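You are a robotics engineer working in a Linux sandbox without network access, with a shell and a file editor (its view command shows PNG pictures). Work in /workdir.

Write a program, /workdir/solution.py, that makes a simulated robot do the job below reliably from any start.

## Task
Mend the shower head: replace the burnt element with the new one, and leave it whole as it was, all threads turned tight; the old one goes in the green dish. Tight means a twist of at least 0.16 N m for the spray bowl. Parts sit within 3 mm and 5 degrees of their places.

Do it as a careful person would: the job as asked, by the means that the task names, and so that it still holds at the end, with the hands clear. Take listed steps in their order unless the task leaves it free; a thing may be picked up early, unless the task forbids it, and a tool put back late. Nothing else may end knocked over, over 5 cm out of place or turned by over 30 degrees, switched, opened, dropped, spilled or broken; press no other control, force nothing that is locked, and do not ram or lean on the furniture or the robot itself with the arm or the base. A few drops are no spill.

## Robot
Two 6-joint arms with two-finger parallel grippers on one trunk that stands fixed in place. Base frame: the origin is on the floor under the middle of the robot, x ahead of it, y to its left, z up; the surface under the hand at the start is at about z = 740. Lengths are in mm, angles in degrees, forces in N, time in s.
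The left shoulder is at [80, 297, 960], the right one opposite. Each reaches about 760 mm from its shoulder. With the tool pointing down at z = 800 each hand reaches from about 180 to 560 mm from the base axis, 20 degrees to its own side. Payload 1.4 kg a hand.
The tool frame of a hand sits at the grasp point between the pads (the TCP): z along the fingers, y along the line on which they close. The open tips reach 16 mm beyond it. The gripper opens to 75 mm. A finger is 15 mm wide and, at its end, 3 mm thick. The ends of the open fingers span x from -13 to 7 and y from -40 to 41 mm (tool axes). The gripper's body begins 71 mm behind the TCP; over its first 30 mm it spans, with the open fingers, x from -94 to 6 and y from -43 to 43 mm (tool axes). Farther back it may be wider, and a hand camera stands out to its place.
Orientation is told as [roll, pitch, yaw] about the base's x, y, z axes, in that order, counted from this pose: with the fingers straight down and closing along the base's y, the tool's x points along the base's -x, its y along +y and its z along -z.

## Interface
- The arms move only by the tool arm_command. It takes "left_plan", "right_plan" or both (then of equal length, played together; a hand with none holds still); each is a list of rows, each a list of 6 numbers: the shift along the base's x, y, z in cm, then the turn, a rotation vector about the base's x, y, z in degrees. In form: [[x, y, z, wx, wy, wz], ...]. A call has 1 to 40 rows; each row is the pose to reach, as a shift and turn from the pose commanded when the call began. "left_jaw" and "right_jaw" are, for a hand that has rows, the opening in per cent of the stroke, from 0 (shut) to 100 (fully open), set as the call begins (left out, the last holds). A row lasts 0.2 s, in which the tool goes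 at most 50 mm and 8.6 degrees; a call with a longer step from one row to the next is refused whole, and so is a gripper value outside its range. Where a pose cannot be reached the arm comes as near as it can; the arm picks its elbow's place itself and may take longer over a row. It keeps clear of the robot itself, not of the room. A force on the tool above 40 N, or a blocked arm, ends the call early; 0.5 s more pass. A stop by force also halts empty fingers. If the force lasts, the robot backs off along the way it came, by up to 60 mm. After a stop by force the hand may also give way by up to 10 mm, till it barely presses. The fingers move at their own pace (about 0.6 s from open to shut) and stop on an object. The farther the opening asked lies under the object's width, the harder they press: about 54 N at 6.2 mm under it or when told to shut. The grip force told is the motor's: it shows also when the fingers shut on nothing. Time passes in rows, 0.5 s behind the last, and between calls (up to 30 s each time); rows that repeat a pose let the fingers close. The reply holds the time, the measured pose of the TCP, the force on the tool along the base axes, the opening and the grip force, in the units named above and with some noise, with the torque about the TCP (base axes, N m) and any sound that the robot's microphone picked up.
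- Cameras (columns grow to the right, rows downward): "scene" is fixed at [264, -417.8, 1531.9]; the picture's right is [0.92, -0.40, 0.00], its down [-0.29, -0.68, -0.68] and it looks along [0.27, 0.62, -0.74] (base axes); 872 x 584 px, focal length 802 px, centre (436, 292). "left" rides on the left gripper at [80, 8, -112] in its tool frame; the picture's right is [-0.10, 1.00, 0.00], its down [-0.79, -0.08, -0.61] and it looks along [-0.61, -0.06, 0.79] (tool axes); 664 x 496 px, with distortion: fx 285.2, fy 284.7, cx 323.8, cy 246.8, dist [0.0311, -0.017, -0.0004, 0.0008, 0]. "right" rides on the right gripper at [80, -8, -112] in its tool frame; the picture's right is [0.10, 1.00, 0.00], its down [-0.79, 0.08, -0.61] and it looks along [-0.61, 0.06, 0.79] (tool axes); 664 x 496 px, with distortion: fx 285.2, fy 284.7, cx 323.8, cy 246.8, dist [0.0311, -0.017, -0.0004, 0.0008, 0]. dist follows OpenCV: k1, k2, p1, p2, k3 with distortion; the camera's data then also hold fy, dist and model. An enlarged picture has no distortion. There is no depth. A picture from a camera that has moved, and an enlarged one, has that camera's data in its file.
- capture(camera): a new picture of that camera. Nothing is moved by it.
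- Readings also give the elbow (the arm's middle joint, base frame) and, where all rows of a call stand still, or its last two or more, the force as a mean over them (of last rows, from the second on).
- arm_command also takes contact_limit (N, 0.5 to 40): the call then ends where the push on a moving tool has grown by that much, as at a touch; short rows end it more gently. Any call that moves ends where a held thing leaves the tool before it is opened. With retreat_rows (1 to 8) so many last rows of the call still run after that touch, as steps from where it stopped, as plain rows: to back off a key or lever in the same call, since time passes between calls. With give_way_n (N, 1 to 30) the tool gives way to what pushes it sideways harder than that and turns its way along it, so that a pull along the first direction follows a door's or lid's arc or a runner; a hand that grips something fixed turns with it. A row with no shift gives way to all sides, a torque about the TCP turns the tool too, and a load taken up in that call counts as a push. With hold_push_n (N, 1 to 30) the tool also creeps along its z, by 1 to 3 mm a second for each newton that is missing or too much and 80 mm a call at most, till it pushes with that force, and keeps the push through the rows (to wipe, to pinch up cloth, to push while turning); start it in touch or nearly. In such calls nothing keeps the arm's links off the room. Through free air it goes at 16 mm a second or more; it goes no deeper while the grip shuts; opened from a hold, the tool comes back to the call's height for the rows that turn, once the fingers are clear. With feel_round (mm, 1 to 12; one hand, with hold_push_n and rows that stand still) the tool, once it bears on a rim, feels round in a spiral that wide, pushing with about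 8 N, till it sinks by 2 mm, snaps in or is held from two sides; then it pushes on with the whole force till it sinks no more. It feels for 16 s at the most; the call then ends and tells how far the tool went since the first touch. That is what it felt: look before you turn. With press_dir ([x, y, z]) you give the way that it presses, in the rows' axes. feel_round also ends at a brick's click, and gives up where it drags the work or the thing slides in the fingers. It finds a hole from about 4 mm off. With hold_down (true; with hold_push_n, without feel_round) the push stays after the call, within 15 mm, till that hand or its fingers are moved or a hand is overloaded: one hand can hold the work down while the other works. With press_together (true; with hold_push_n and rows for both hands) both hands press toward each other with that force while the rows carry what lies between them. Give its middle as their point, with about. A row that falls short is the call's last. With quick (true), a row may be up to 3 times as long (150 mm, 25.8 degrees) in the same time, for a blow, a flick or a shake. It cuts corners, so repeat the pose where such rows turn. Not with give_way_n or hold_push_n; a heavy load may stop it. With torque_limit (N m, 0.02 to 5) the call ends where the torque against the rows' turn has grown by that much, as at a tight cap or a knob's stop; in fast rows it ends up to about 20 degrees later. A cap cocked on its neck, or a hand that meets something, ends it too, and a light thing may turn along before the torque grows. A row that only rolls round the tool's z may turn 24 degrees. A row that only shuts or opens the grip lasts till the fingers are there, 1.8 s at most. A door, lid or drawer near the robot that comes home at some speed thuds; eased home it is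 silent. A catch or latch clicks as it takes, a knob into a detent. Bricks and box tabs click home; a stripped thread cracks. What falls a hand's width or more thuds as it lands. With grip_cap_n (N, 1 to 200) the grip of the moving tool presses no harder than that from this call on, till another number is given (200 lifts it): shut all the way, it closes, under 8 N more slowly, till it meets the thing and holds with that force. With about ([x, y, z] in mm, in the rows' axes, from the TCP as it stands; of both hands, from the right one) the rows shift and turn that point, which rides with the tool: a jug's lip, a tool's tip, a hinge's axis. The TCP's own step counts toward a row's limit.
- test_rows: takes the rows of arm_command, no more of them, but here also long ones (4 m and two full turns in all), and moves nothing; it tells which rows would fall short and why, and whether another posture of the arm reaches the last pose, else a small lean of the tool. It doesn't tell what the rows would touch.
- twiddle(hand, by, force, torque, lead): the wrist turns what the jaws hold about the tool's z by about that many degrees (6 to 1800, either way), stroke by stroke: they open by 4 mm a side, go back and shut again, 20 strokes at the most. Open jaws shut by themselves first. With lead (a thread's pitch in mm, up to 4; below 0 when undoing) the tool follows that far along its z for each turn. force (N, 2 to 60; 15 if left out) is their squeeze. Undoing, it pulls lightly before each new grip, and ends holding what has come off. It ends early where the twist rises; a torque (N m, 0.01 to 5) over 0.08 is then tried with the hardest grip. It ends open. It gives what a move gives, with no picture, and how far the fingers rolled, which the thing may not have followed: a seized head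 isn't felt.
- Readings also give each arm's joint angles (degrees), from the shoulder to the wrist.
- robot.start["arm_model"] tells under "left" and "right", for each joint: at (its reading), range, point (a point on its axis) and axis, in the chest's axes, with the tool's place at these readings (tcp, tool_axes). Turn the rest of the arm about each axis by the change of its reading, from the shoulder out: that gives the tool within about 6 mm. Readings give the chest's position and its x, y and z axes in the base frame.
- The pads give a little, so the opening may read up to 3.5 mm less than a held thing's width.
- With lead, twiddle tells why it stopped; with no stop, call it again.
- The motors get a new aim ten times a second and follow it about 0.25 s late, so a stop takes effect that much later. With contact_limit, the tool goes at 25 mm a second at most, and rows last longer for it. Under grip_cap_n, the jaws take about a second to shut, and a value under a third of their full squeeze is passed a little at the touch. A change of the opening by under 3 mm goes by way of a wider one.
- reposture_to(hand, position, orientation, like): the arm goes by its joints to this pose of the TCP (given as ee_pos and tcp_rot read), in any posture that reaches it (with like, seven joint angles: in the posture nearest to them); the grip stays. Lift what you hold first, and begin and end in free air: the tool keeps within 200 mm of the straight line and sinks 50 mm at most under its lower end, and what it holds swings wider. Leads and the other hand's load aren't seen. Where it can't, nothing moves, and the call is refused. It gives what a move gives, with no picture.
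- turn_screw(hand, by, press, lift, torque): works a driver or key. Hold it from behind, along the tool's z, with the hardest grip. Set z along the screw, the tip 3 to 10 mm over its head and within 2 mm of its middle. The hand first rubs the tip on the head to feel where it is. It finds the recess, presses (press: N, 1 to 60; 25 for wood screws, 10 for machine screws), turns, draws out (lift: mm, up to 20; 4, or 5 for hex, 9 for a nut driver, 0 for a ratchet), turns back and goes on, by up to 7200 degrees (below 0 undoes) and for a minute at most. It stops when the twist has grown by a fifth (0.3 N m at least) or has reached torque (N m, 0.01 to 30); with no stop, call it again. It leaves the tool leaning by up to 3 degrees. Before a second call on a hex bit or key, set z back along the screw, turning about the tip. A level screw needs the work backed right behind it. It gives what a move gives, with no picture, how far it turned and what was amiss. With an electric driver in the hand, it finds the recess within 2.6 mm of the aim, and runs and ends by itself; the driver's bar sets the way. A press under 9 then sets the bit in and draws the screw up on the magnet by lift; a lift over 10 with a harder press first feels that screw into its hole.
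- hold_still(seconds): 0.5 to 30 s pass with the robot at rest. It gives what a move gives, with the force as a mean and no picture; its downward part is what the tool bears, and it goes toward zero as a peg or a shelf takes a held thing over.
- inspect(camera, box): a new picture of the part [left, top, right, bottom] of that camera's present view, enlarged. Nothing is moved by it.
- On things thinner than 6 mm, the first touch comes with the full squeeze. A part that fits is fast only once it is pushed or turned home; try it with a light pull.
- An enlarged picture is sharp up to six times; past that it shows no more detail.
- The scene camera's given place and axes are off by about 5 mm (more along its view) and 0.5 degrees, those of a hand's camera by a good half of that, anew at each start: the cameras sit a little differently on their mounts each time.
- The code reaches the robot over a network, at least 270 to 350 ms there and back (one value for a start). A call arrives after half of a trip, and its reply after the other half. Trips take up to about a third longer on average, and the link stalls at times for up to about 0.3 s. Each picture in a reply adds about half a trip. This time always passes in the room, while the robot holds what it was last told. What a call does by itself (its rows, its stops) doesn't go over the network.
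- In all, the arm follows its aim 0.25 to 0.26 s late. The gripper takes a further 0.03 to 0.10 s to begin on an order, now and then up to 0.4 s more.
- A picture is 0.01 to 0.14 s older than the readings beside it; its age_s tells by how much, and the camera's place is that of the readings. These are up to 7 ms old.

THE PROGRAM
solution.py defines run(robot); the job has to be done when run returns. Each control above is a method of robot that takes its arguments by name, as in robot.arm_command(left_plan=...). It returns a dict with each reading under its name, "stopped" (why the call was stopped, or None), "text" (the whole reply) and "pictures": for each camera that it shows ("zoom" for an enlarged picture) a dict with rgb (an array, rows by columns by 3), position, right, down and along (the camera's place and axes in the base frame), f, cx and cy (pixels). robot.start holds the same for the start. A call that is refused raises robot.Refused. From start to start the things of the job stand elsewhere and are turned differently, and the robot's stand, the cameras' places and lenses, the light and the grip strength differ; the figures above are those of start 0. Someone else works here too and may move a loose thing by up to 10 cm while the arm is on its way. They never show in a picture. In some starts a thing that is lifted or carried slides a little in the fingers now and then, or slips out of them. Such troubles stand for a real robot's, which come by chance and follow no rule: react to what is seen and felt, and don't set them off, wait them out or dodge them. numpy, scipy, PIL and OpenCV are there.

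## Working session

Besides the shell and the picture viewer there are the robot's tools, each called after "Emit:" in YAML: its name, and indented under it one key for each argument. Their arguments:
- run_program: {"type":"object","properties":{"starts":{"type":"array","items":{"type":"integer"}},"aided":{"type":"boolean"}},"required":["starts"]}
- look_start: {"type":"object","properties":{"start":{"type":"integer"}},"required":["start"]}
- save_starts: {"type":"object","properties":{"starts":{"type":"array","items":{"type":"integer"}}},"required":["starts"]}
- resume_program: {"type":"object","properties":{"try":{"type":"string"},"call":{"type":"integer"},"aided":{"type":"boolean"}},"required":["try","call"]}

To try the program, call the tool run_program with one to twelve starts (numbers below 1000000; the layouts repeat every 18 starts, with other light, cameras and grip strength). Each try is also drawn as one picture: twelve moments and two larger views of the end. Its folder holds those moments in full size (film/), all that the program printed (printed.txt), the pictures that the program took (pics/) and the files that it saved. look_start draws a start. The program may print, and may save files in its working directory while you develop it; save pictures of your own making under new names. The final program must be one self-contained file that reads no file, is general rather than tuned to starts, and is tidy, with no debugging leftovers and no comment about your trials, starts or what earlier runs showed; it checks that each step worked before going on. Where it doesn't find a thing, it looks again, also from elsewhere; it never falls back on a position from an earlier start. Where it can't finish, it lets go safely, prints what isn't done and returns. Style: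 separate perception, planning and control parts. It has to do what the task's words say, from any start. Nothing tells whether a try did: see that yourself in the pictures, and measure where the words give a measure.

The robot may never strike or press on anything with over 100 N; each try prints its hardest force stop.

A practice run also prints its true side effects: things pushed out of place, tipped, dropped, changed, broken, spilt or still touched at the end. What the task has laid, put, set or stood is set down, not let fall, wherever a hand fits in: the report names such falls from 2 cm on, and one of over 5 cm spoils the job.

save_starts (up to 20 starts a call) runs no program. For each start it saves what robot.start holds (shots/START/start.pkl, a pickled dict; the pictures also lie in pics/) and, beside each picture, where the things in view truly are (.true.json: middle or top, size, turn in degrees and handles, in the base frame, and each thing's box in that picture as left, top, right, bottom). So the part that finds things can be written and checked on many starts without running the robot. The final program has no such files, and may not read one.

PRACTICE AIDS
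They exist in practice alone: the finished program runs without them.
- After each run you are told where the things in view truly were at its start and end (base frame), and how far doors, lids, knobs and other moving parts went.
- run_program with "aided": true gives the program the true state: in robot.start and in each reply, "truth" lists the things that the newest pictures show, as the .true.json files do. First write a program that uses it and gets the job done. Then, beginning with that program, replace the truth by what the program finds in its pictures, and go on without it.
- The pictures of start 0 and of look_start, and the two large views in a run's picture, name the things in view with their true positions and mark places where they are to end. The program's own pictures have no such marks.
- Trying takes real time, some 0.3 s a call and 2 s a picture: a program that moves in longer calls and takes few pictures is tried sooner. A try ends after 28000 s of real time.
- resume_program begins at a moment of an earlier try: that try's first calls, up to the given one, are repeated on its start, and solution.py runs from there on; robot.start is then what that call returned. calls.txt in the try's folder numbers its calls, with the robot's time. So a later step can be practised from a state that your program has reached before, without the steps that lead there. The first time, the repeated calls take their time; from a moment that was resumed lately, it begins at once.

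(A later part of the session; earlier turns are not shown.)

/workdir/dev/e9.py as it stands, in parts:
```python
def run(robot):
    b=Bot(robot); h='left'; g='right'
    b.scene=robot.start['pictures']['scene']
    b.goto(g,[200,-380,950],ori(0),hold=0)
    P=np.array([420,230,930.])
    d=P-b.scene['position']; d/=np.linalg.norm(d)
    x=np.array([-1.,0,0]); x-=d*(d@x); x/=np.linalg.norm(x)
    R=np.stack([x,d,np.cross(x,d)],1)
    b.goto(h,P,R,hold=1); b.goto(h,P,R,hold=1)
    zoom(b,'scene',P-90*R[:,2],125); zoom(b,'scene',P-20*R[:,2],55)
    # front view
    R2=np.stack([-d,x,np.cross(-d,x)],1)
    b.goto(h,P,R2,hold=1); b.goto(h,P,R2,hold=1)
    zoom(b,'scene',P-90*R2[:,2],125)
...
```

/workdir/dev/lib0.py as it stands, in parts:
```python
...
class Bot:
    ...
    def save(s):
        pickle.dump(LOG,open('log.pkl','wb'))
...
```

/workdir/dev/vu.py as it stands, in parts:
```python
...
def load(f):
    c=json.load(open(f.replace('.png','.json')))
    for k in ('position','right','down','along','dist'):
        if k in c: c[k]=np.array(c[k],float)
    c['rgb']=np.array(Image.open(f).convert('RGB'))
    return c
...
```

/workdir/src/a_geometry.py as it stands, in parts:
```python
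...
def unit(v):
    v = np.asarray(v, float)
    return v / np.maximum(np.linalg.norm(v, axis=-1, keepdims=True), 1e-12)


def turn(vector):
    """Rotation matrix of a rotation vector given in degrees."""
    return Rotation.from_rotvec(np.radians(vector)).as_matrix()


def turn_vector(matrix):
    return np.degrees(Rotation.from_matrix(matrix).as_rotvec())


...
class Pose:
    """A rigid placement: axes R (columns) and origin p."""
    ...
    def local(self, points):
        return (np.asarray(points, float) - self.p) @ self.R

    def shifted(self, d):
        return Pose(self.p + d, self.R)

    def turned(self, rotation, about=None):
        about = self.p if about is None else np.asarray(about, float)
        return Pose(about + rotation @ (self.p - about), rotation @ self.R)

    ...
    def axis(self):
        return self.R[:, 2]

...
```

View /workdir/pics/m.png

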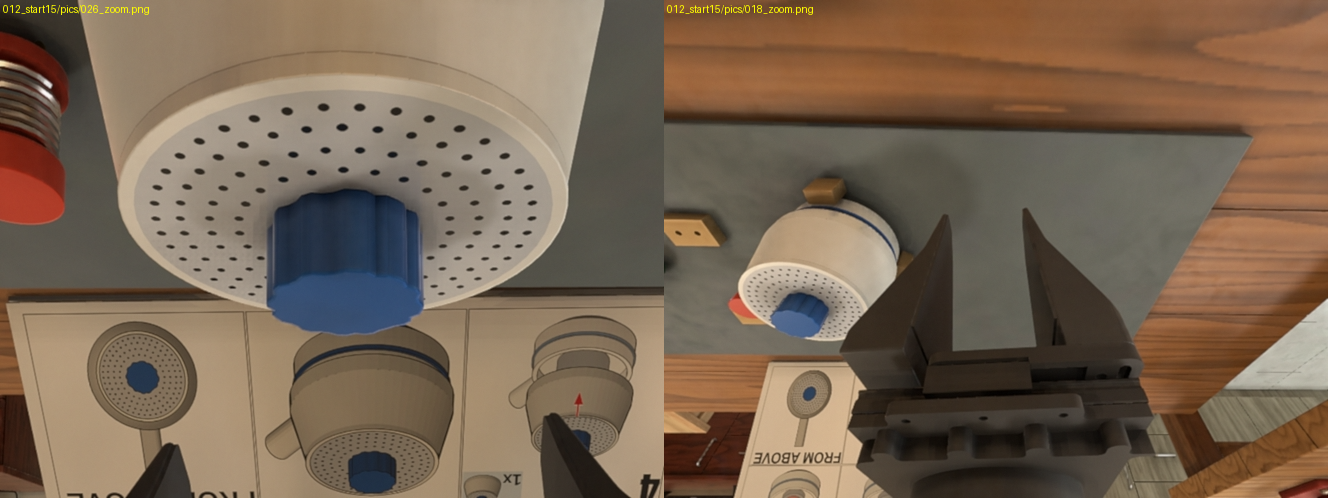

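```bash
cd /workdir; cat > src/b_models.py <<'EOF'


# ======================================================================================
# Models: the shapes of the parts and of the hand
# ======================================================================================

class Shape:
    """A round part, in its own frame: origin at the middle of its foot, z along its axis.

    profile: its cut as (radius, height) corners, which hides what lies behind it.
    rings: circular edges (radius, height[, x, y]).
    walls: round walls whose outline shows (radius, height, radius, height[, x, y]).
    lines: straight edges, as pairs of points.
    """

    def __init__(self, profile=(), rings=(), walls=(), lines=()):
        self.profile = np.array(profile, float).reshape(-1, 2)
        self.rings = [(*ring, 0, 0)[:4] for ring in rings]
        self.walls = [(*wall, 0, 0)[:6] for wall in walls]
        self.lines = np.array(lines, float).reshape(-1, 2, 3)
        self.radius, self.height = self.profile.max(0) if len(self.profile) else (0.0, 0.0)

    def edges(self, eye, step):
        """Points and tangents of all edges as seen from `eye` (both in the part's frame)."""
        points, tangents = [], []
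        for r, h, x, y in self.rings:
            a = np.linspace(0, 2 * np.pi, max(20, int(2 * np.pi * r / step)), endpoint=False)
            points.append(np.stack([x + r * np.cos(a), y + r * np.sin(a), h + 0 * a], 1))
            tangents.append(np.stack([-np.sin(a), np.cos(a), 0 * a], 1))
        lines = list(self.lines)
        for r0, h0, r1, h1, x, y in self.walls:
            away = np.hypot(eye[0] - x, eye[1] - y)
            cosine = (r0 + (r1 - r0) * (eye[2] - h0) / (h1 - h0)) / max(away, 1e-6)
            if abs(cosine) < 0.98:
                for side in (-1, 1):
                    a = np.arctan2(eye[1] - y, eye[0] - x) + side * np.arccos(cosine)
                    c, s = np.cos(a), np.sin(a)
                    lines.append(np.array([[x + r0 * c, y + r0 * s, h0], [x + r1 * c, y + r1 * s, h1]]))
        for a, b in lines:
            n = max(3, int(np.linalg.norm(b - a) / step))
            points.append(a + np.outer((np.arange(n) + 0.5) / n, b - a))
            tangents.append(np.tile(unit(b - a), (n, 1)))
        return np.concatenate(points), np.concatenate(tangents)

    def hides(self, eye, points, grow=0.0):
        """Which points this part hides from `eye` (both in the part's frame)."""
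        ray = points - eye
        end = 1 - 2.0 / np.linalg.norm(ray, axis=1)
        hidden = np.zeros(len(points), bool)
        profile = self.profile + [grow - 0.15, 0]
        with np.errstate(divide="ignore", invalid="ignore"):
            for (r0, h0), (r1, h1) in zip(profile[:-1], profile[1:]):
                if h0 == h1:
                    t = (h0 - eye[2]) / ray[:, 2]
                    r = np.linalg.norm(eye[:2] + t[:, None] * ray[:, :2], axis=1)
                    hidden |= (t > 0) & (t < end) & (r >= min(r0, r1) - grow) & (r <= max(r0, r1))
                    continue
                slope = (r1 - r0) / (h1 - h0)
                r_eye, r_ray = r0 + slope * (eye[2] - h0), slope * ray[:, 2]
                a = ray[:, 0] ** 2 + ray[:, 1] ** 2 - r_ray ** 2
                b = ray[:, :2] @ eye[:2] - r_eye * r_ray
                root = np.sqrt(b * b - a * (eye[:2] @ eye[:2] - r_eye ** 2))
                for t in ((-b - root) / a, (-b + root) / a):
                    h = eye[2] + t * ray[:, 2]
                    hidden |= (t > 0) & (t < end) & (h >= min(h0, h1) - grow) & (h <= max(h0, h1) + grow)
        return hidden
EOF
cat > src/c_view.py <<'EOF'


# ======================================================================================
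# Perception
# ======================================================================================

class View:
    """One picture without distortion, with its camera. `hand` lists hulls that block the sight."""

    def __init__(self, picture, hand=()):
        rgb = np.ascontiguousarray(picture["rgb"])
        self.f = float(picture["f"])
        self.centre = np.array([picture["cx"], picture["cy"]], float) - 0.5
        if "dist" in picture:
            lens = np.array([[self.f, 0, self.centre[0]], [0, picture["fy"], self.centre[1]], [0, 0, 1]])
            plain = lens.copy()
            plain[1, 1] = self.f
            rgb = cv2.undistort(rgb, lens, np.asarray(picture["dist"], float), None, plain)
        u, _, vt = np.linalg.svd(np.stack([picture["right"], picture["down"], picture["along"]], 1))
        self.camera = Pose(picture["position"], u @ vt)
        self.rgb = rgb
        self.size = np.array(rgb.shape[1::-1])
        self.tone = np.log(cv2.GaussianBlur(rgb.astype(np.float32), (0, 0), 0.9) + 25)
        self.blocked = np.zeros(rgb.shape[:2], np.uint8)
        for hull in hand:
            outline = cv2.convexHull(np.clip(self.project(hull), -2e4, 2e4).astype(np.int32))
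            cv2.fillConvexPoly(self.blocked, outline, 1)

    def project(self, points):
        q = self.camera.local(points)
        return self.centre + self.f * q[..., :2] / np.maximum(q[..., 2:], 1.0)

    def rays(self, pixels):
        q = (np.asarray(pixels, float) - self.centre) / self.f
        return unit(np.concatenate([q, np.ones_like(q[..., :1])], -1) @ self.camera.R.T)

    def on_plane(self, pixels, point, normal=Z):
        """Where the rays of these pixels meet a plane."""
        rays = self.rays(pixels)
        return self.camera.p + rays * (((point - self.camera.p) @ normal) / (rays @ normal))[..., None]

    def scale(self, point):
        """Pixels per mm at a point."""
        return self.f / max(self.camera.local(point)[2], 1.0)

    def shows(self, pixels, border=2):
        inside = np.all((pixels >= border) & (pixels < self.size - 1 - border), axis=-1)
        at = np.clip(np.round(pixels), 0, self.size - 1).astype(int)
        return inside & (self.blocked[at[..., 1], at[..., 0]] == 0)

    @staticmethod
    def sample(image, pixels):
        grid = np.asarray(pixels, np.float32).reshape(len(pixels), -1, 2)
        values = cv2.remap(image, grid, None, cv2.INTER_LINEAR, borderMode=cv2.BORDER_REPLICATE)
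        return values.reshape(np.shape(pixels)[:-1] + image.shape[2:])


class Fit:
    """A pose found in a picture, and the share of the model's edges that were met there."""

    def __init__(self, pose, share=0.0, count=0):
        self.pose, self.share, self.count = pose, share, count


def visible_edges(view, shape, pose, others=(), clip=True):
    """The part's edge points that should show (in its frame), their pixels and edge normals."""
    eye = pose.local(view.camera.p)
    points, tangents = shape.edges(eye, max(6.0 / view.scale(pose.p), 1.0))
    world = pose.at(points)
    keep = ~shape.hides(eye, points)
    for other, place in others:
        keep &= ~other.hides(place.local(view.camera.p), place.local(world), grow=1.0)
    pixels = view.project(world)
    along = view.project(pose.at(points + 0.1 * tangents)) - pixels
    if clip:
        keep &= view.shows(pixels)
    return points[keep], pixels[keep], (unit(along)[:, ::-1] * [1, -1])[keep]


def nearest_edges(view, pixels, normals, reach):
    """For each point: the offset (px) along its normal to the likeliest edge, and its contrast."""
    steps = np.arange(-int(reach) - 3, int(reach) + 4)
    across = normals[:, ::-1] * [1, -1]
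    grid = (pixels[:, None, None] + steps[None, :, None, None] * normals[:, None, None]
            + np.array([-2, 0, 2])[None, None, :, None] * across[:, None, None])
    line = view.sample(view.tone, grid).mean(2)
    rise = np.linalg.norm(line[:, 2:] - line[:, :-2], axis=2)
    before, here, after = rise[:, :-2], rise[:, 1:-1], rise[:, 2:]
    offsets = steps[2:-2]
    merit = np.sqrt(np.minimum(here, 0.5)) * np.exp(-(offsets / (reach + 1.0)) ** 2)
    merit *= (here >= before) & (here > after)
    rows, best = np.arange(len(pixels)), merit.argmax(1)
    a, b, c = before[rows, best], here[rows, best], after[rows, best]
    between = np.clip(0.5 * (a - c) / np.minimum(a - 2 * b + c, -1e-6), -0.5, 0.5)
    return offsets[best] + between, b * (merit[rows, best] > 0)


def refine(view, shape, pose, others=(), reach=3.0, prior=None, sway=(20.0, 5.0, 0.01)):
    """Moves the pose till the model's edges lie on the picture's.

    reach: how far (mm) the start may be off. sway: how far the position (mm), the tilt and the
    spin (degrees) are expected to lie from `prior`.
    """
    prior = prior or pose
    scale = view.scale(pose.at(Z * shape.height / 2))
    stiffness = 1.0 / np.array([sway[0]] * 3 + [sway[1], sway[1], sway[2]]) ** 2
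    middle = Z * shape.height / 2
    fit = Fit(pose)
    for span in np.geomspace(max(reach * scale, 3.0), 2.5, 6):
        points, pixels, normals = visible_edges(view, shape, pose, others)
        if len(points) < 12:
            return Fit(pose)
        offsets, contrast = nearest_edges(view, pixels, normals, span)
        targets = pixels + offsets[:, None] * normals
        trust = np.clip((contrast - 0.025) / 0.1, 0, 1)
        for _ in range(3):
            world = pose.at(points)
            miss = np.sum((targets - view.project(world)) * normals, 1)
            q = view.camera.local(world)
            pull = np.column_stack([normals, -np.sum(normals * q[:, :2], 1) / q[:, 2]]) * (view.f / q[:, 2:])
            pull = pull @ view.camera.R.T @ pose.R
            slope = np.hstack([pull, np.radians(np.cross(points - middle, pull))])
            weight = trust / (1 + (miss / (0.3 * span)) ** 2) ** 2 / 4.0
            drift = np.r_[pose.local(prior.at(middle)) - middle, turn_vector(pose.R.T @ prior.R)]
            step = np.linalg.solve(slope.T @ (slope * weight[:, None]) + np.diag(stiffness),
                                   slope.T @ (weight * miss) + stiffness * drift)
            pose = pose.turned(turn(pose.R @ step[3:]), pose.at(middle)).shifted(pose.R @ step[:3])
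        met = trust * (np.abs(miss) < max(1.0, 0.3 * scale))
        fit = Fit(pose, float(met.mean()), float(met.sum()))
    return fit


def edge_maps(view, shrink):
    """How strongly an edge of each of eight directions shows at or next to each pixel."""
    tone = cv2.resize(view.tone, None, fx=1 / shrink, fy=1 / shrink, interpolation=cv2.INTER_AREA)
    gx, gy = (cv2.Sobel(tone, cv2.CV_32F, *order) / 4 for order in ((1, 0), (0, 1)))
    xx, xy, yy = (gx * gx).sum(2), (gx * gy).sum(2), (gy * gy).sum(2)
    strength = np.clip((np.sqrt(xx + yy) - 0.03) / 0.2, 0, 1)
    strength *= 1 - cv2.resize(view.blocked, tone.shape[1::-1], interpolation=cv2.INTER_NEAREST)
    direction = 0.5 * np.arctan2(2 * xy, xx - yy)
    maps = []
    for k in range(8):
        match = (strength * np.cos(direction - k * np.pi / 8) ** 8).astype(np.float32)
        match = cv2.GaussianBlur(cv2.dilate(match, np.ones((3, 3))), (0, 0), 0.8)
        maps.append(match - 0.5 * cv2.blur(match, (15, 15)))
    return maps


def search(view, shape, guesses, reach, others=(), keep=4):
    """Slides the outline of each guessed pose over the picture; returns the best poses."""
    centre = guesses[0].at(Z * shape.height / 2)
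    shrink = max(1.0, view.scale(centre) * max(shape.radius, 20) / 45)
    maps = edge_maps(view, shrink)
    n = int(np.clip(reach * view.scale(centre) / shrink, 2, 150))
    maps = [np.pad(m, 2 * n) for m in maps]
    found = []
    for guess in guesses:
        _, pixels, normals = visible_edges(view, shape, guess, others, clip=False)
        cells = np.round((pixels + 0.5) / shrink - 0.5).astype(int) + n
        bins = np.round(np.arctan2(normals[:, 1], normals[:, 0]) * 8 / np.pi).astype(int) % 8
        score = np.zeros((2 * n + 1, 2 * n + 1), np.float32)
        for (x, y), k in zip(cells, bins):
            window = maps[k][max(y, 0):y + 2 * n + 1, max(x, 0):x + 2 * n + 1]
            if min(x, y) >= 0 and window.shape == score.shape:
                score += window
        score /= max(len(cells), 1)
        middle = guess.at(Z * shape.height / 2)
        sight = middle - view.camera.p
        for _ in range(2):
            y, x = np.unravel_index(score.argmax(), score.shape)
            ray = view.rays(view.project(middle) + shrink * np.array([x - n, y - n]))
            moved = guess.shifted(ray * view.f / view.scale(middle) / (ray @ view.camera.axis) - sight)
            found.append((float(score[y, x]), moved))
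            score[max(y - 4, 0):y + 5, max(x - 4, 0):x + 5] = -1
    found.sort(key=lambda item: -item[0])
    return [pose for _, pose in found[:keep]]


def locate(view, shape, guess, reach, others=(), sway=(20.0, 5.0, 0.01)):
    """Finds a part that lies within `reach` mm of the guess."""
    sight = unit(guess.at(Z * shape.height / 2) - view.camera.p)
    depths = np.linspace(-1, 1, 5) * min(reach, 15.0)
    starts = search(view, shape, [guess.shifted(sight * d) for d in depths], reach, others)
    fits = [refine(view, shape, start, others, 2.5, guess, sway) for start in starts]
    best = max(fits, key=lambda fit: fit.count)
    return refine(view, shape, best.pose, others, 1.0, guess, sway)
EOF
cat > dev/pv.py <<'EOF'
import json, pickle, glob, time, sys, os
from PIL import Image
for _f in ('a_geometry','b_models','c_view'): exec(open(f'/workdir/src/{_f}.py').read())
np.set_printoptions(precision=2,suppress=True,linewidth=170)
def loadpic(f):
    c=json.load(open(f.replace('.png','.json')))
    for k in ('position','right','down','along','dist'):
        if k in c: c[k]=np.array(c[k],float)
    c['rgb']=np.array(Image.open(f).convert('RGB'))
    return c
def overlay(view,items,others=(),im=None):
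    im=view.rgb.copy() if im is None else im
    for shape,pose in items:
        p,px,n=visible_edges(view,shape,pose,others)
        if not len(p): continue
        o,c=nearest_edges(view,px,n,2.5)
        for u,oo,cc in zip(px,o,c):
            cv2.circle(im,tuple(np.round(u*16).astype(int).tolist()),14,(0,255,0) if abs(oo)<1.2 and cc>.05 else (255,0,255),-1,cv2.LINE_AA,4)
    return im
def sheet(ims,out='/workdir/pics/m.png',cols=3,w=600):
    ims=[cv2.resize(i,(w,int(i.shape[0]*w/i.shape[1])),interpolation=cv2.INTER_AREA) for i in ims]
    h=max(i.shape[0] for i in ims); rows=(len(ims)+cols-1)//cols
    W=np.zeros((rows*h,cols*w,3),np.uint8)
    for k,i in enumerate(ims): W[(k//cols)*h:(k//cols)*h+i.shape[0],(k%cols)*w:(k%cols+1)*w]=i
    Image.fromarray(W).save(out)
EOF
cat > /tmp/a.py <<'EOF'
exec(open('/workdir/dev/pv.py').read())
def housing(d):
    ro,ri,H,fl,rb,hb,rr,h1,h2,rw=d
    return Shape([(0,0),(rw,0),(rw,h1),(rr,h1),(rr,h2),(ro,h2),(ro,H),(ri,H),(ri,fl),(rb,fl),(rb,hb),(0,hb)],
      rings=[(ro,H),(ri,H),(rb,hb),(rb,fl),(rr,h1),(ro+.2,h2),(rw,0)],walls=[(ro,h2,ro,H),(rw,0,rw,h1),(rb,fl,rb,hb)])
Hs=housing([52,46.5,45,30,23,39,52.5,31,34,52])
El=Shape([(0,8),(16,8),(16,13),(14,13),(14,35),(16,35),(16,49),(0,49)],rings=[(16,8),(16,13),(16,35),(16,49)],walls=[(16,8,16,13),(16,35,16,49)])
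Ch=Shape([(0,0),(27,0),(27,56),(0,56)],rings=[(27,0),(27,56),(7,56)],walls=[(27,0,27,56)])
ims=[]
for f,inner in [('007_start15/pics/064',Ch),('007_start15/pics/065',Ch),('007_start15/pics/067',Ch),('008_start15/pics/091',El),('008_start15/pics/094',El),('010_start15/pics/103',El)]:
    v=View(loadpic(f'/workdir/runs/{f}_zoom.png'))
    t=time.time()
    ip=Pose([475,190,782 if inner is Ch else 783])
    fi=locate(v,inner,ip,15)
    fh=locate(v,Hs,Pose([475,190,752]),15,[(inner,fi.pose)])
    print(f,fh.pose.p,fh.pose.axis*57.3,round(fh.share,2),'|',fi.pose.p,fi.pose.axis*57.3,round(fi.share,2),round(time.time()-t,2))
    ims.append(overlay(v,[(inner,fi.pose)],im=overlay(v,[(Hs,fh.pose)],[(inner,fi.pose)])))
sheet(ims,w=664)
EOF
python3 /tmp/a.py
```

```text
007_start15/pics/064 [474.56 189.3  754.21] [-0.12  0.32 57.3 ] 0.61 | [474.11 188.65 783.61] [ 1.33  0.41 57.28] 0.84 0.84
007_start15/pics/065 [468.05 186.04 746.47] [ 0.02 -0.36 57.3 ] 0.66 | [467.77 185.12 776.3 ] [ 0.14  0.24 57.3 ] 0.85 0.95
007_start15/pics/067 [474.97 190.39 752.31] [ 0.46 -2.49 57.24] 0.6 | [475.26 188.23 782.02] [ 0.43 -2.56 57.24] 0.88 0.92
008_start15/pics/091 [473.87 190.25 755.9 ] [-1.37  0.02 57.28] 0.55 | [475.32 190.13 783.62] [ 2.04  0.09 57.26] 0.8 1.08
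008_start15/pics/094 [474.97 189.89 752.34] [ 0.46 -2.56 57.24] 0.63 | [476.27 188.38 782.65] [ 1.25 -2.78 57.22] 0.78 0.91
010_start15/pics/103 [480.54 190.84 752.56] [-1.27 -1.79 57.26] 0.56 | [480.35 189.14 783.07] [-1.62 -1.67 57.25] 0.77 0.92
```

View /workdir/pics/m.png

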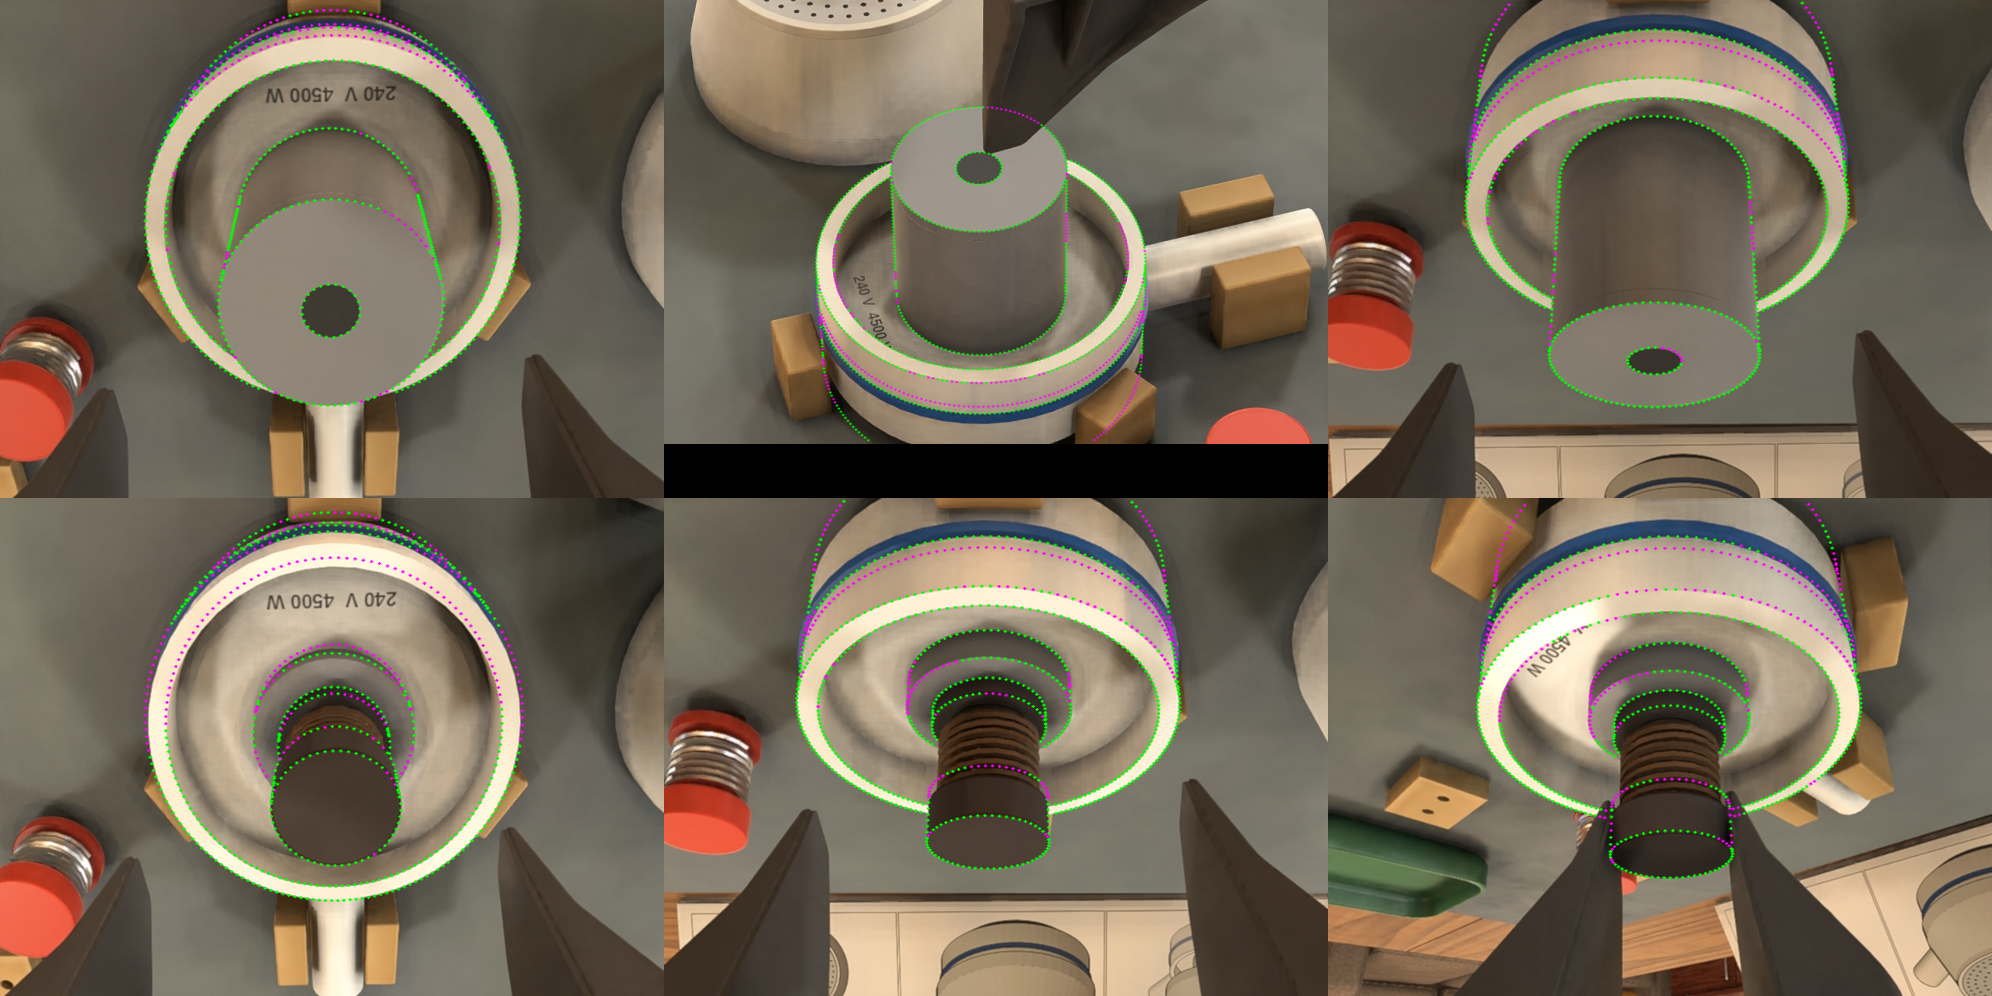

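```bash
cd /workdir; ls; ls dev src runs; cat src/a_geometry.py
```

```text
dev
kin.py
mont.py
pics
runs
shots
solution.py
src
start0
dev:
e1.py
e2.py
e3.py
e4.py
e5.py
e6.py
e7.py
e8.py
e9.py
ik.py
lib0.py
models0.py
pv.py
vu.py

runs:
002_start0
003_start15
004_start15
005_start15
006_start15
007_start15
008_start15
009_start15
010_start15
011_start15
012_start15

src:
a_geometry.py
b_models.py
c_view.py
"""Mends the shower head: opens it, swaps the burnt element for the new one and closes it again.

The left hand does the work, guided by its own camera; the right hand holds the housing down.
Parts: geometry, models, perception, planning, control, the job. Units are mm, degrees and N.
"""
import itertools

import cv2
import numpy as np
from scipy.spatial.transform import Rotation

# ======================================================================================
# Geometry
# ======================================================================================

X, Y, Z = np.eye(3)
FINGERS_DOWN = np.diag([-1.0, 1.0, -1.0])


def unit(v):
    v = np.asarray(v, float)
    return v / np.maximum(np.linalg.norm(v, axis=-1, keepdims=True), 1e-12)


def turn(vector):
    """Rotation matrix of a rotation vector given in degrees."""
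    return Rotation.from_rotvec(np.radians(vector)).as_matrix()


def turn_vector(matrix):
    return np.degrees(Rotation.from_matrix(matrix).as_rotvec())


def swing(a, b):
    """The smallest rotation that takes direction a to direction b."""
    return Rotation.align_vectors([unit(b)], [unit(a)])[0].as_matrix()


def angle_between(a, b):
    return float(np.degrees(np.arccos(np.clip(unit(a) @ unit(b), -1, 1))))


def heading(v):
    return float(np.degrees(np.arctan2(v[1], v[0])))


def wrap(angle, period=360.0):
    return (angle + period / 2) % period - period / 2


def flat(v):
    return np.asarray(v, float) * [1, 1, 0]


def attitude(yaw, lean=0.0, roll=0.0):
    """Tool axes: fingers lean from straight down towards the heading `yaw`, then roll."""
    return turn(Z * yaw) @ turn(-Y * lean) @ FINGERS_DOWN @ turn(Z * roll)


class Pose:
    """A rigid placement: axes R (columns) and origin p."""

    def __init__(self, p=(0, 0, 0), R=None):
        self.p = np.array(p, float)
        self.R = np.eye(3) if R is None else np.array(R, float)

    def __matmul__(self, other):
        return Pose(self.at(other.p), self.R @ other.R)

    def inverse(self):
        return Pose(-self.p @ self.R, self.R.T)

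    def at(self, points):
        return np.asarray(points, float) @ self.R.T + self.p

    def local(self, points):
        return (np.asarray(points, float) - self.p) @ self.R

    def shifted(self, d):
        return Pose(self.p + d, self.R)

    def turned(self, rotation, about=None):
        about = self.p if about is None else np.asarray(about, float)
        return Pose(about + rotation @ (self.p - about), rotation @ self.R)

    @property
    def axis(self):
        return self.R[:, 2]

    @property
    def yaw(self):
        return heading(self.R[:, 0])
```

```bash
cd /workdir; cat src/b_models.py src/c_view.py; cat dev/pv.py
```

```text
# ======================================================================================
# Models: the shapes of the parts and of the hand
# ======================================================================================

class Shape:
    """A round part, in its own frame: origin at the middle of its foot, z along its axis.

    profile: its cut as (radius, height) corners, which hides what lies behind it.
    rings: circular edges (radius, height[, x, y]).
    walls: round walls whose outline shows (radius, height, radius, height[, x, y]).
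    lines: straight edges, as pairs of points.
    """

    def __init__(self, profile=(), rings=(), walls=(), lines=()):
        self.profile = np.array(profile, float).reshape(-1, 2)
        self.rings = [(*ring, 0, 0)[:4] for ring in rings]
        self.walls = [(*wall, 0, 0)[:6] for wall in walls]
        self.lines = np.array(lines, float).reshape(-1, 2, 3)
        self.radius, self.height = self.profile.max(0) if len(self.profile) else (0.0, 0.0)

    def edges(self, eye, step):
        """Points and tangents of all edges as seen from `eye` (both in the part's frame)."""
        points, tangents = [], []
        for r, h, x, y in self.rings:
            a = np.linspace(0, 2 * np.pi, max(20, int(2 * np.pi * r / step)), endpoint=False)
            points.append(np.stack([x + r * np.cos(a), y + r * np.sin(a), h + 0 * a], 1))
            tangents.append(np.stack([-np.sin(a), np.cos(a), 0 * a], 1))
        lines = list(self.lines)
        for r0, h0, r1, h1, x, y in self.walls:
            away = np.hypot(eye[0] - x, eye[1] - y)
            cosine = (r0 + (r1 - r0) * (eye[2] - h0) / (h1 - h0)) / max(away, 1e-6)
            if abs(cosine) < 0.98:
                for side in (-1, 1):
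                    a = np.arctan2(eye[1] - y, eye[0] - x) + side * np.arccos(cosine)
                    c, s = np.cos(a), np.sin(a)
                    lines.append(np.array([[x + r0 * c, y + r0 * s, h0], [x + r1 * c, y + r1 * s, h1]]))
        for a, b in lines:
            n = max(3, int(np.linalg.norm(b - a) / step))
            points.append(a + np.outer((np.arange(n) + 0.5) / n, b - a))
            tangents.append(np.tile(unit(b - a), (n, 1)))
        return np.concatenate(points), np.concatenate(tangents)

    def hides(self, eye, points, grow=0.0):
        """Which points this part hides from `eye` (both in the part's frame)."""
        ray = points - eye
        end = 1 - 2.0 / np.linalg.norm(ray, axis=1)
        hidden = np.zeros(len(points), bool)
        profile = self.profile + [grow - 0.15, 0]
        with np.errstate(divide="ignore", invalid="ignore"):
            for (r0, h0), (r1, h1) in zip(profile[:-1], profile[1:]):
                if h0 == h1:
                    t = (h0 - eye[2]) / ray[:, 2]
                    r = np.linalg.norm(eye[:2] + t[:, None] * ray[:, :2], axis=1)
                    hidden |= (t > 0) & (t < end) & (r >= min(r0, r1) - grow) & (r <= max(r0, r1))
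                    continue
                slope = (r1 - r0) / (h1 - h0)
                r_eye, r_ray = r0 + slope * (eye[2] - h0), slope * ray[:, 2]
                a = ray[:, 0] ** 2 + ray[:, 1] ** 2 - r_ray ** 2
                b = ray[:, :2] @ eye[:2] - r_eye * r_ray
                root = np.sqrt(b * b - a * (eye[:2] @ eye[:2] - r_eye ** 2))
                for t in ((-b - root) / a, (-b + root) / a):
                    h = eye[2] + t * ray[:, 2]
                    hidden |= (t > 0) & (t < end) & (h >= min(h0, h1) - grow) & (h <= max(h0, h1) + grow)
        return hidden


# ======================================================================================
# Perception
# ======================================================================================

class View:
    """One picture without distortion, with its camera. `hand` lists hulls that block the sight."""

    def __init__(self, picture, hand=()):
        rgb = np.ascontiguousarray(picture["rgb"])
        self.f = float(picture["f"])
        self.centre = np.array([picture["cx"], picture["cy"]], float) - 0.5
        if "dist" in picture:
            lens = np.array([[self.f, 0, self.centre[0]], [0, picture["fy"], self.centre[1]], [0, 0, 1]])
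            plain = lens.copy()
            plain[1, 1] = self.f
            rgb = cv2.undistort(rgb, lens, np.asarray(picture["dist"], float), None, plain)
        u, _, vt = np.linalg.svd(np.stack([picture["right"], picture["down"], picture["along"]], 1))
        self.camera = Pose(picture["position"], u @ vt)
        self.rgb = rgb
        self.size = np.array(rgb.shape[1::-1])
        self.tone = np.log(cv2.GaussianBlur(rgb.astype(np.float32), (0, 0), 0.9) + 25)
        self.blocked = np.zeros(rgb.shape[:2], np.uint8)
        for hull in hand:
            outline = cv2.convexHull(np.clip(self.project(hull), -2e4, 2e4).astype(np.int32))
            cv2.fillConvexPoly(self.blocked, outline, 1)

    def project(self, points):
        q = self.camera.local(points)
        return self.centre + self.f * q[..., :2] / np.maximum(q[..., 2:], 1.0)

    def rays(self, pixels):
        q = (np.asarray(pixels, float) - self.centre) / self.f
        return unit(np.concatenate([q, np.ones_like(q[..., :1])], -1) @ self.camera.R.T)

    def on_plane(self, pixels, point, normal=Z):
        """Where the rays of these pixels meet a plane."""
        rays = self.rays(pixels)
        return self.camera.p + rays * (((point - self.camera.p) @ normal) / (rays @ normal))[..., None]

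    def scale(self, point):
        """Pixels per mm at a point."""
        return self.f / max(self.camera.local(point)[2], 1.0)

    def shows(self, pixels, border=2):
        inside = np.all((pixels >= border) & (pixels < self.size - 1 - border), axis=-1)
        at = np.clip(np.round(pixels), 0, self.size - 1).astype(int)
        return inside & (self.blocked[at[..., 1], at[..., 0]] == 0)

    @staticmethod
    def sample(image, pixels):
        grid = np.asarray(pixels, np.float32).reshape(len(pixels), -1, 2)
        values = cv2.remap(image, grid, None, cv2.INTER_LINEAR, borderMode=cv2.BORDER_REPLICATE)
        return values.reshape(np.shape(pixels)[:-1] + image.shape[2:])


class Fit:
    """A pose found in a picture, and the share of the model's edges that were met there."""

    def __init__(self, pose, share=0.0, count=0):
        self.pose, self.share, self.count = pose, share, count


def visible_edges(view, shape, pose, others=(), clip=True):
    """The part's edge points that should show (in its frame), their pixels and edge normals."""
    eye = pose.local(view.camera.p)
    points, tangents = shape.edges(eye, max(6.0 / view.scale(pose.p), 1.0))
    world = pose.at(points)
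    keep = ~shape.hides(eye, points)
    for other, place in others:
        keep &= ~other.hides(place.local(view.camera.p), place.local(world), grow=1.0)
    pixels = view.project(world)
    along = view.project(pose.at(points + 0.1 * tangents)) - pixels
    if clip:
        keep &= view.shows(pixels)
    return points[keep], pixels[keep], (unit(along)[:, ::-1] * [1, -1])[keep]


def nearest_edges(view, pixels, normals, reach):
    """For each point: the offset (px) along its normal to the likeliest edge, and its contrast."""
    steps = np.arange(-int(reach) - 3, int(reach) + 4)
    across = normals[:, ::-1] * [1, -1]
    grid = (pixels[:, None, None] + steps[None, :, None, None] * normals[:, None, None]
            + np.array([-2, 0, 2])[None, None, :, None] * across[:, None, None])
    line = view.sample(view.tone, grid).mean(2)
    rise = np.linalg.norm(line[:, 2:] - line[:, :-2], axis=2)
    before, here, after = rise[:, :-2], rise[:, 1:-1], rise[:, 2:]
    offsets = steps[2:-2]
    merit = np.sqrt(np.minimum(here, 0.5)) * np.exp(-(offsets / (reach + 1.0)) ** 2)
    merit *= (here >= before) & (here > after)
    rows, best = np.arange(len(pixels)), merit.argmax(1)
    a, b, c = before[rows, best], here[rows, best], after[rows, best]
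    between = np.clip(0.5 * (a - c) / np.minimum(a - 2 * b + c, -1e-6), -0.5, 0.5)
    return offsets[best] + between, b * (merit[rows, best] > 0)


def refine(view, shape, pose, others=(), reach=3.0, prior=None, sway=(20.0, 5.0, 0.01)):
    """Moves the pose till the model's edges lie on the picture's.

    reach: how far (mm) the start may be off. sway: how far the position (mm), the tilt and the
    spin (degrees) are expected to lie from `prior`.
    """
    prior = prior or pose
    scale = view.scale(pose.at(Z * shape.height / 2))
    stiffness = 1.0 / np.array([sway[0]] * 3 + [sway[1], sway[1], sway[2]]) ** 2
    middle = Z * shape.height / 2
    fit = Fit(pose)
    for span in np.geomspace(max(reach * scale, 3.0), 2.5, 6):
        points, pixels, normals = visible_edges(view, shape, pose, others)
        if len(points) < 12:
            return Fit(pose)
        offsets, contrast = nearest_edges(view, pixels, normals, span)
        targets = pixels + offsets[:, None] * normals
        trust = np.clip((contrast - 0.025) / 0.1, 0, 1)
        for _ in range(3):
            world = pose.at(points)
            miss = np.sum((targets - view.project(world)) * normals, 1)
            q = view.camera.local(world)
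            pull = np.column_stack([normals, -np.sum(normals * q[:, :2], 1) / q[:, 2]]) * (view.f / q[:, 2:])
            pull = pull @ view.camera.R.T @ pose.R
            slope = np.hstack([pull, np.radians(np.cross(points - middle, pull))])
            weight = trust / (1 + (miss / (0.3 * span)) ** 2) ** 2 / 4.0
            drift = np.r_[pose.local(prior.at(middle)) - middle, turn_vector(pose.R.T @ prior.R)]
            step = np.linalg.solve(slope.T @ (slope * weight[:, None]) + np.diag(stiffness),
                                   slope.T @ (weight * miss) + stiffness * drift)
            pose = pose.turned(turn(pose.R @ step[3:]), pose.at(middle)).shifted(pose.R @ step[:3])
        met = trust * (np.abs(miss) < max(1.0, 0.3 * scale))
        fit = Fit(pose, float(met.mean()), float(met.sum()))
    return fit


def edge_maps(view, shrink):
    """How strongly an edge of each of eight directions shows at or next to each pixel."""
    tone = cv2.resize(view.tone, None, fx=1 / shrink, fy=1 / shrink, interpolation=cv2.INTER_AREA)
    gx, gy = (cv2.Sobel(tone, cv2.CV_32F, *order) / 4 for order in ((1, 0), (0, 1)))
    xx, xy, yy = (gx * gx).sum(2), (gx * gy).sum(2), (gy * gy).sum(2)
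    strength = np.clip((np.sqrt(xx + yy) - 0.03) / 0.2, 0, 1)
    strength *= 1 - cv2.resize(view.blocked, tone.shape[1::-1], interpolation=cv2.INTER_NEAREST)
    direction = 0.5 * np.arctan2(2 * xy, xx - yy)
    maps = []
    for k in range(8):
        match = (strength * np.cos(direction - k * np.pi / 8) ** 8).astype(np.float32)
        match = cv2.GaussianBlur(cv2.dilate(match, np.ones((3, 3))), (0, 0), 0.8)
        maps.append(match - 0.5 * cv2.blur(match, (15, 15)))
    return maps


def search(view, shape, guesses, reach, others=(), keep=4):
    """Slides the outline of each guessed pose over the picture; returns the best poses."""
    centre = guesses[0].at(Z * shape.height / 2)
    shrink = max(1.0, view.scale(centre) * max(shape.radius, 20) / 45)
    maps = edge_maps(view, shrink)
    n = int(np.clip(reach * view.scale(centre) / shrink, 2, 150))
    maps = [np.pad(m, 2 * n) for m in maps]
    found = []
    for guess in guesses:
        _, pixels, normals = visible_edges(view, shape, guess, others, clip=False)
        cells = np.round((pixels + 0.5) / shrink - 0.5).astype(int) + n
        bins = np.round(np.arctan2(normals[:, 1], normals[:, 0]) * 8 / np.pi).astype(int) % 8
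        score = np.zeros((2 * n + 1, 2 * n + 1), np.float32)
        for (x, y), k in zip(cells, bins):
            window = maps[k][max(y, 0):y + 2 * n + 1, max(x, 0):x + 2 * n + 1]
            if min(x, y) >= 0 and window.shape == score.shape:
                score += window
        score /= max(len(cells), 1)
        middle = guess.at(Z * shape.height / 2)
        sight = middle - view.camera.p
        for _ in range(2):
            y, x = np.unravel_index(score.argmax(), score.shape)
            ray = view.rays(view.project(middle) + shrink * np.array([x - n, y - n]))
            moved = guess.shifted(ray * view.f / view.scale(middle) / (ray @ view.camera.axis) - sight)
            found.append((float(score[y, x]), moved))
            score[max(y - 4, 0):y + 5, max(x - 4, 0):x + 5] = -1
    found.sort(key=lambda item: -item[0])
    return [pose for _, pose in found[:keep]]


def locate(view, shape, guess, reach, others=(), sway=(20.0, 5.0, 0.01)):
    """Finds a part that lies within `reach` mm of the guess."""
    sight = unit(guess.at(Z * shape.height / 2) - view.camera.p)
    depths = np.linspace(-1, 1, 5) * min(reach, 15.0)
    starts = search(view, shape, [guess.shifted(sight * d) for d in depths], reach, others)
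    fits = [refine(view, shape, start, others, 2.5, guess, sway) for start in starts]
    best = max(fits, key=lambda fit: fit.count)
    return refine(view, shape, best.pose, others, 1.0, guess, sway)
import json, pickle, glob, time, sys, os
from PIL import Image
for _f in ('a_geometry','b_models','c_view'): exec(open(f'/workdir/src/{_f}.py').read())
np.set_printoptions(precision=2,suppress=True,linewidth=170)
def loadpic(f):
    c=json.load(open(f.replace('.png','.json')))
    for k in ('position','right','down','along','dist'):
        if k in c: c[k]=np.array(c[k],float)
    c['rgb']=np.array(Image.open(f).convert('RGB'))
    return c
def overlay(view,items,others=(),im=None):
    im=view.rgb.copy() if im is None else im
    for shape,pose in items:
        p,px,n=visible_edges(view,shape,pose,others)
        if not len(p): continue
        o,c=nearest_edges(view,px,n,2.5)
        for u,oo,cc in zip(px,o,c):
            cv2.circle(im,tuple(np.round(u*16).astype(int).tolist()),14,(0,255,0) if abs(oo)<1.2 and cc>.05 else (255,0,255),-1,cv2.LINE_AA,4)
    return im
def sheet(ims,out='/workdir/pics/m.png',cols=3,w=600):
    ims=[cv2.resize(i,(w,int(i.shape[0]*w/i.shape[1])),interpolation=cv2.INTER_AREA) for i in ims]
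    h=max(i.shape[0] for i in ims); rows=(len(ims)+cols-1)//cols
    W=np.zeros((rows*h,cols*w,3),np.uint8)
    for k,i in enumerate(ims): W[(k//cols)*h:(k//cols)*h+i.shape[0],(k%cols)*w:(k%cols+1)*w]=i
    Image.fromarray(W).save(out)
```

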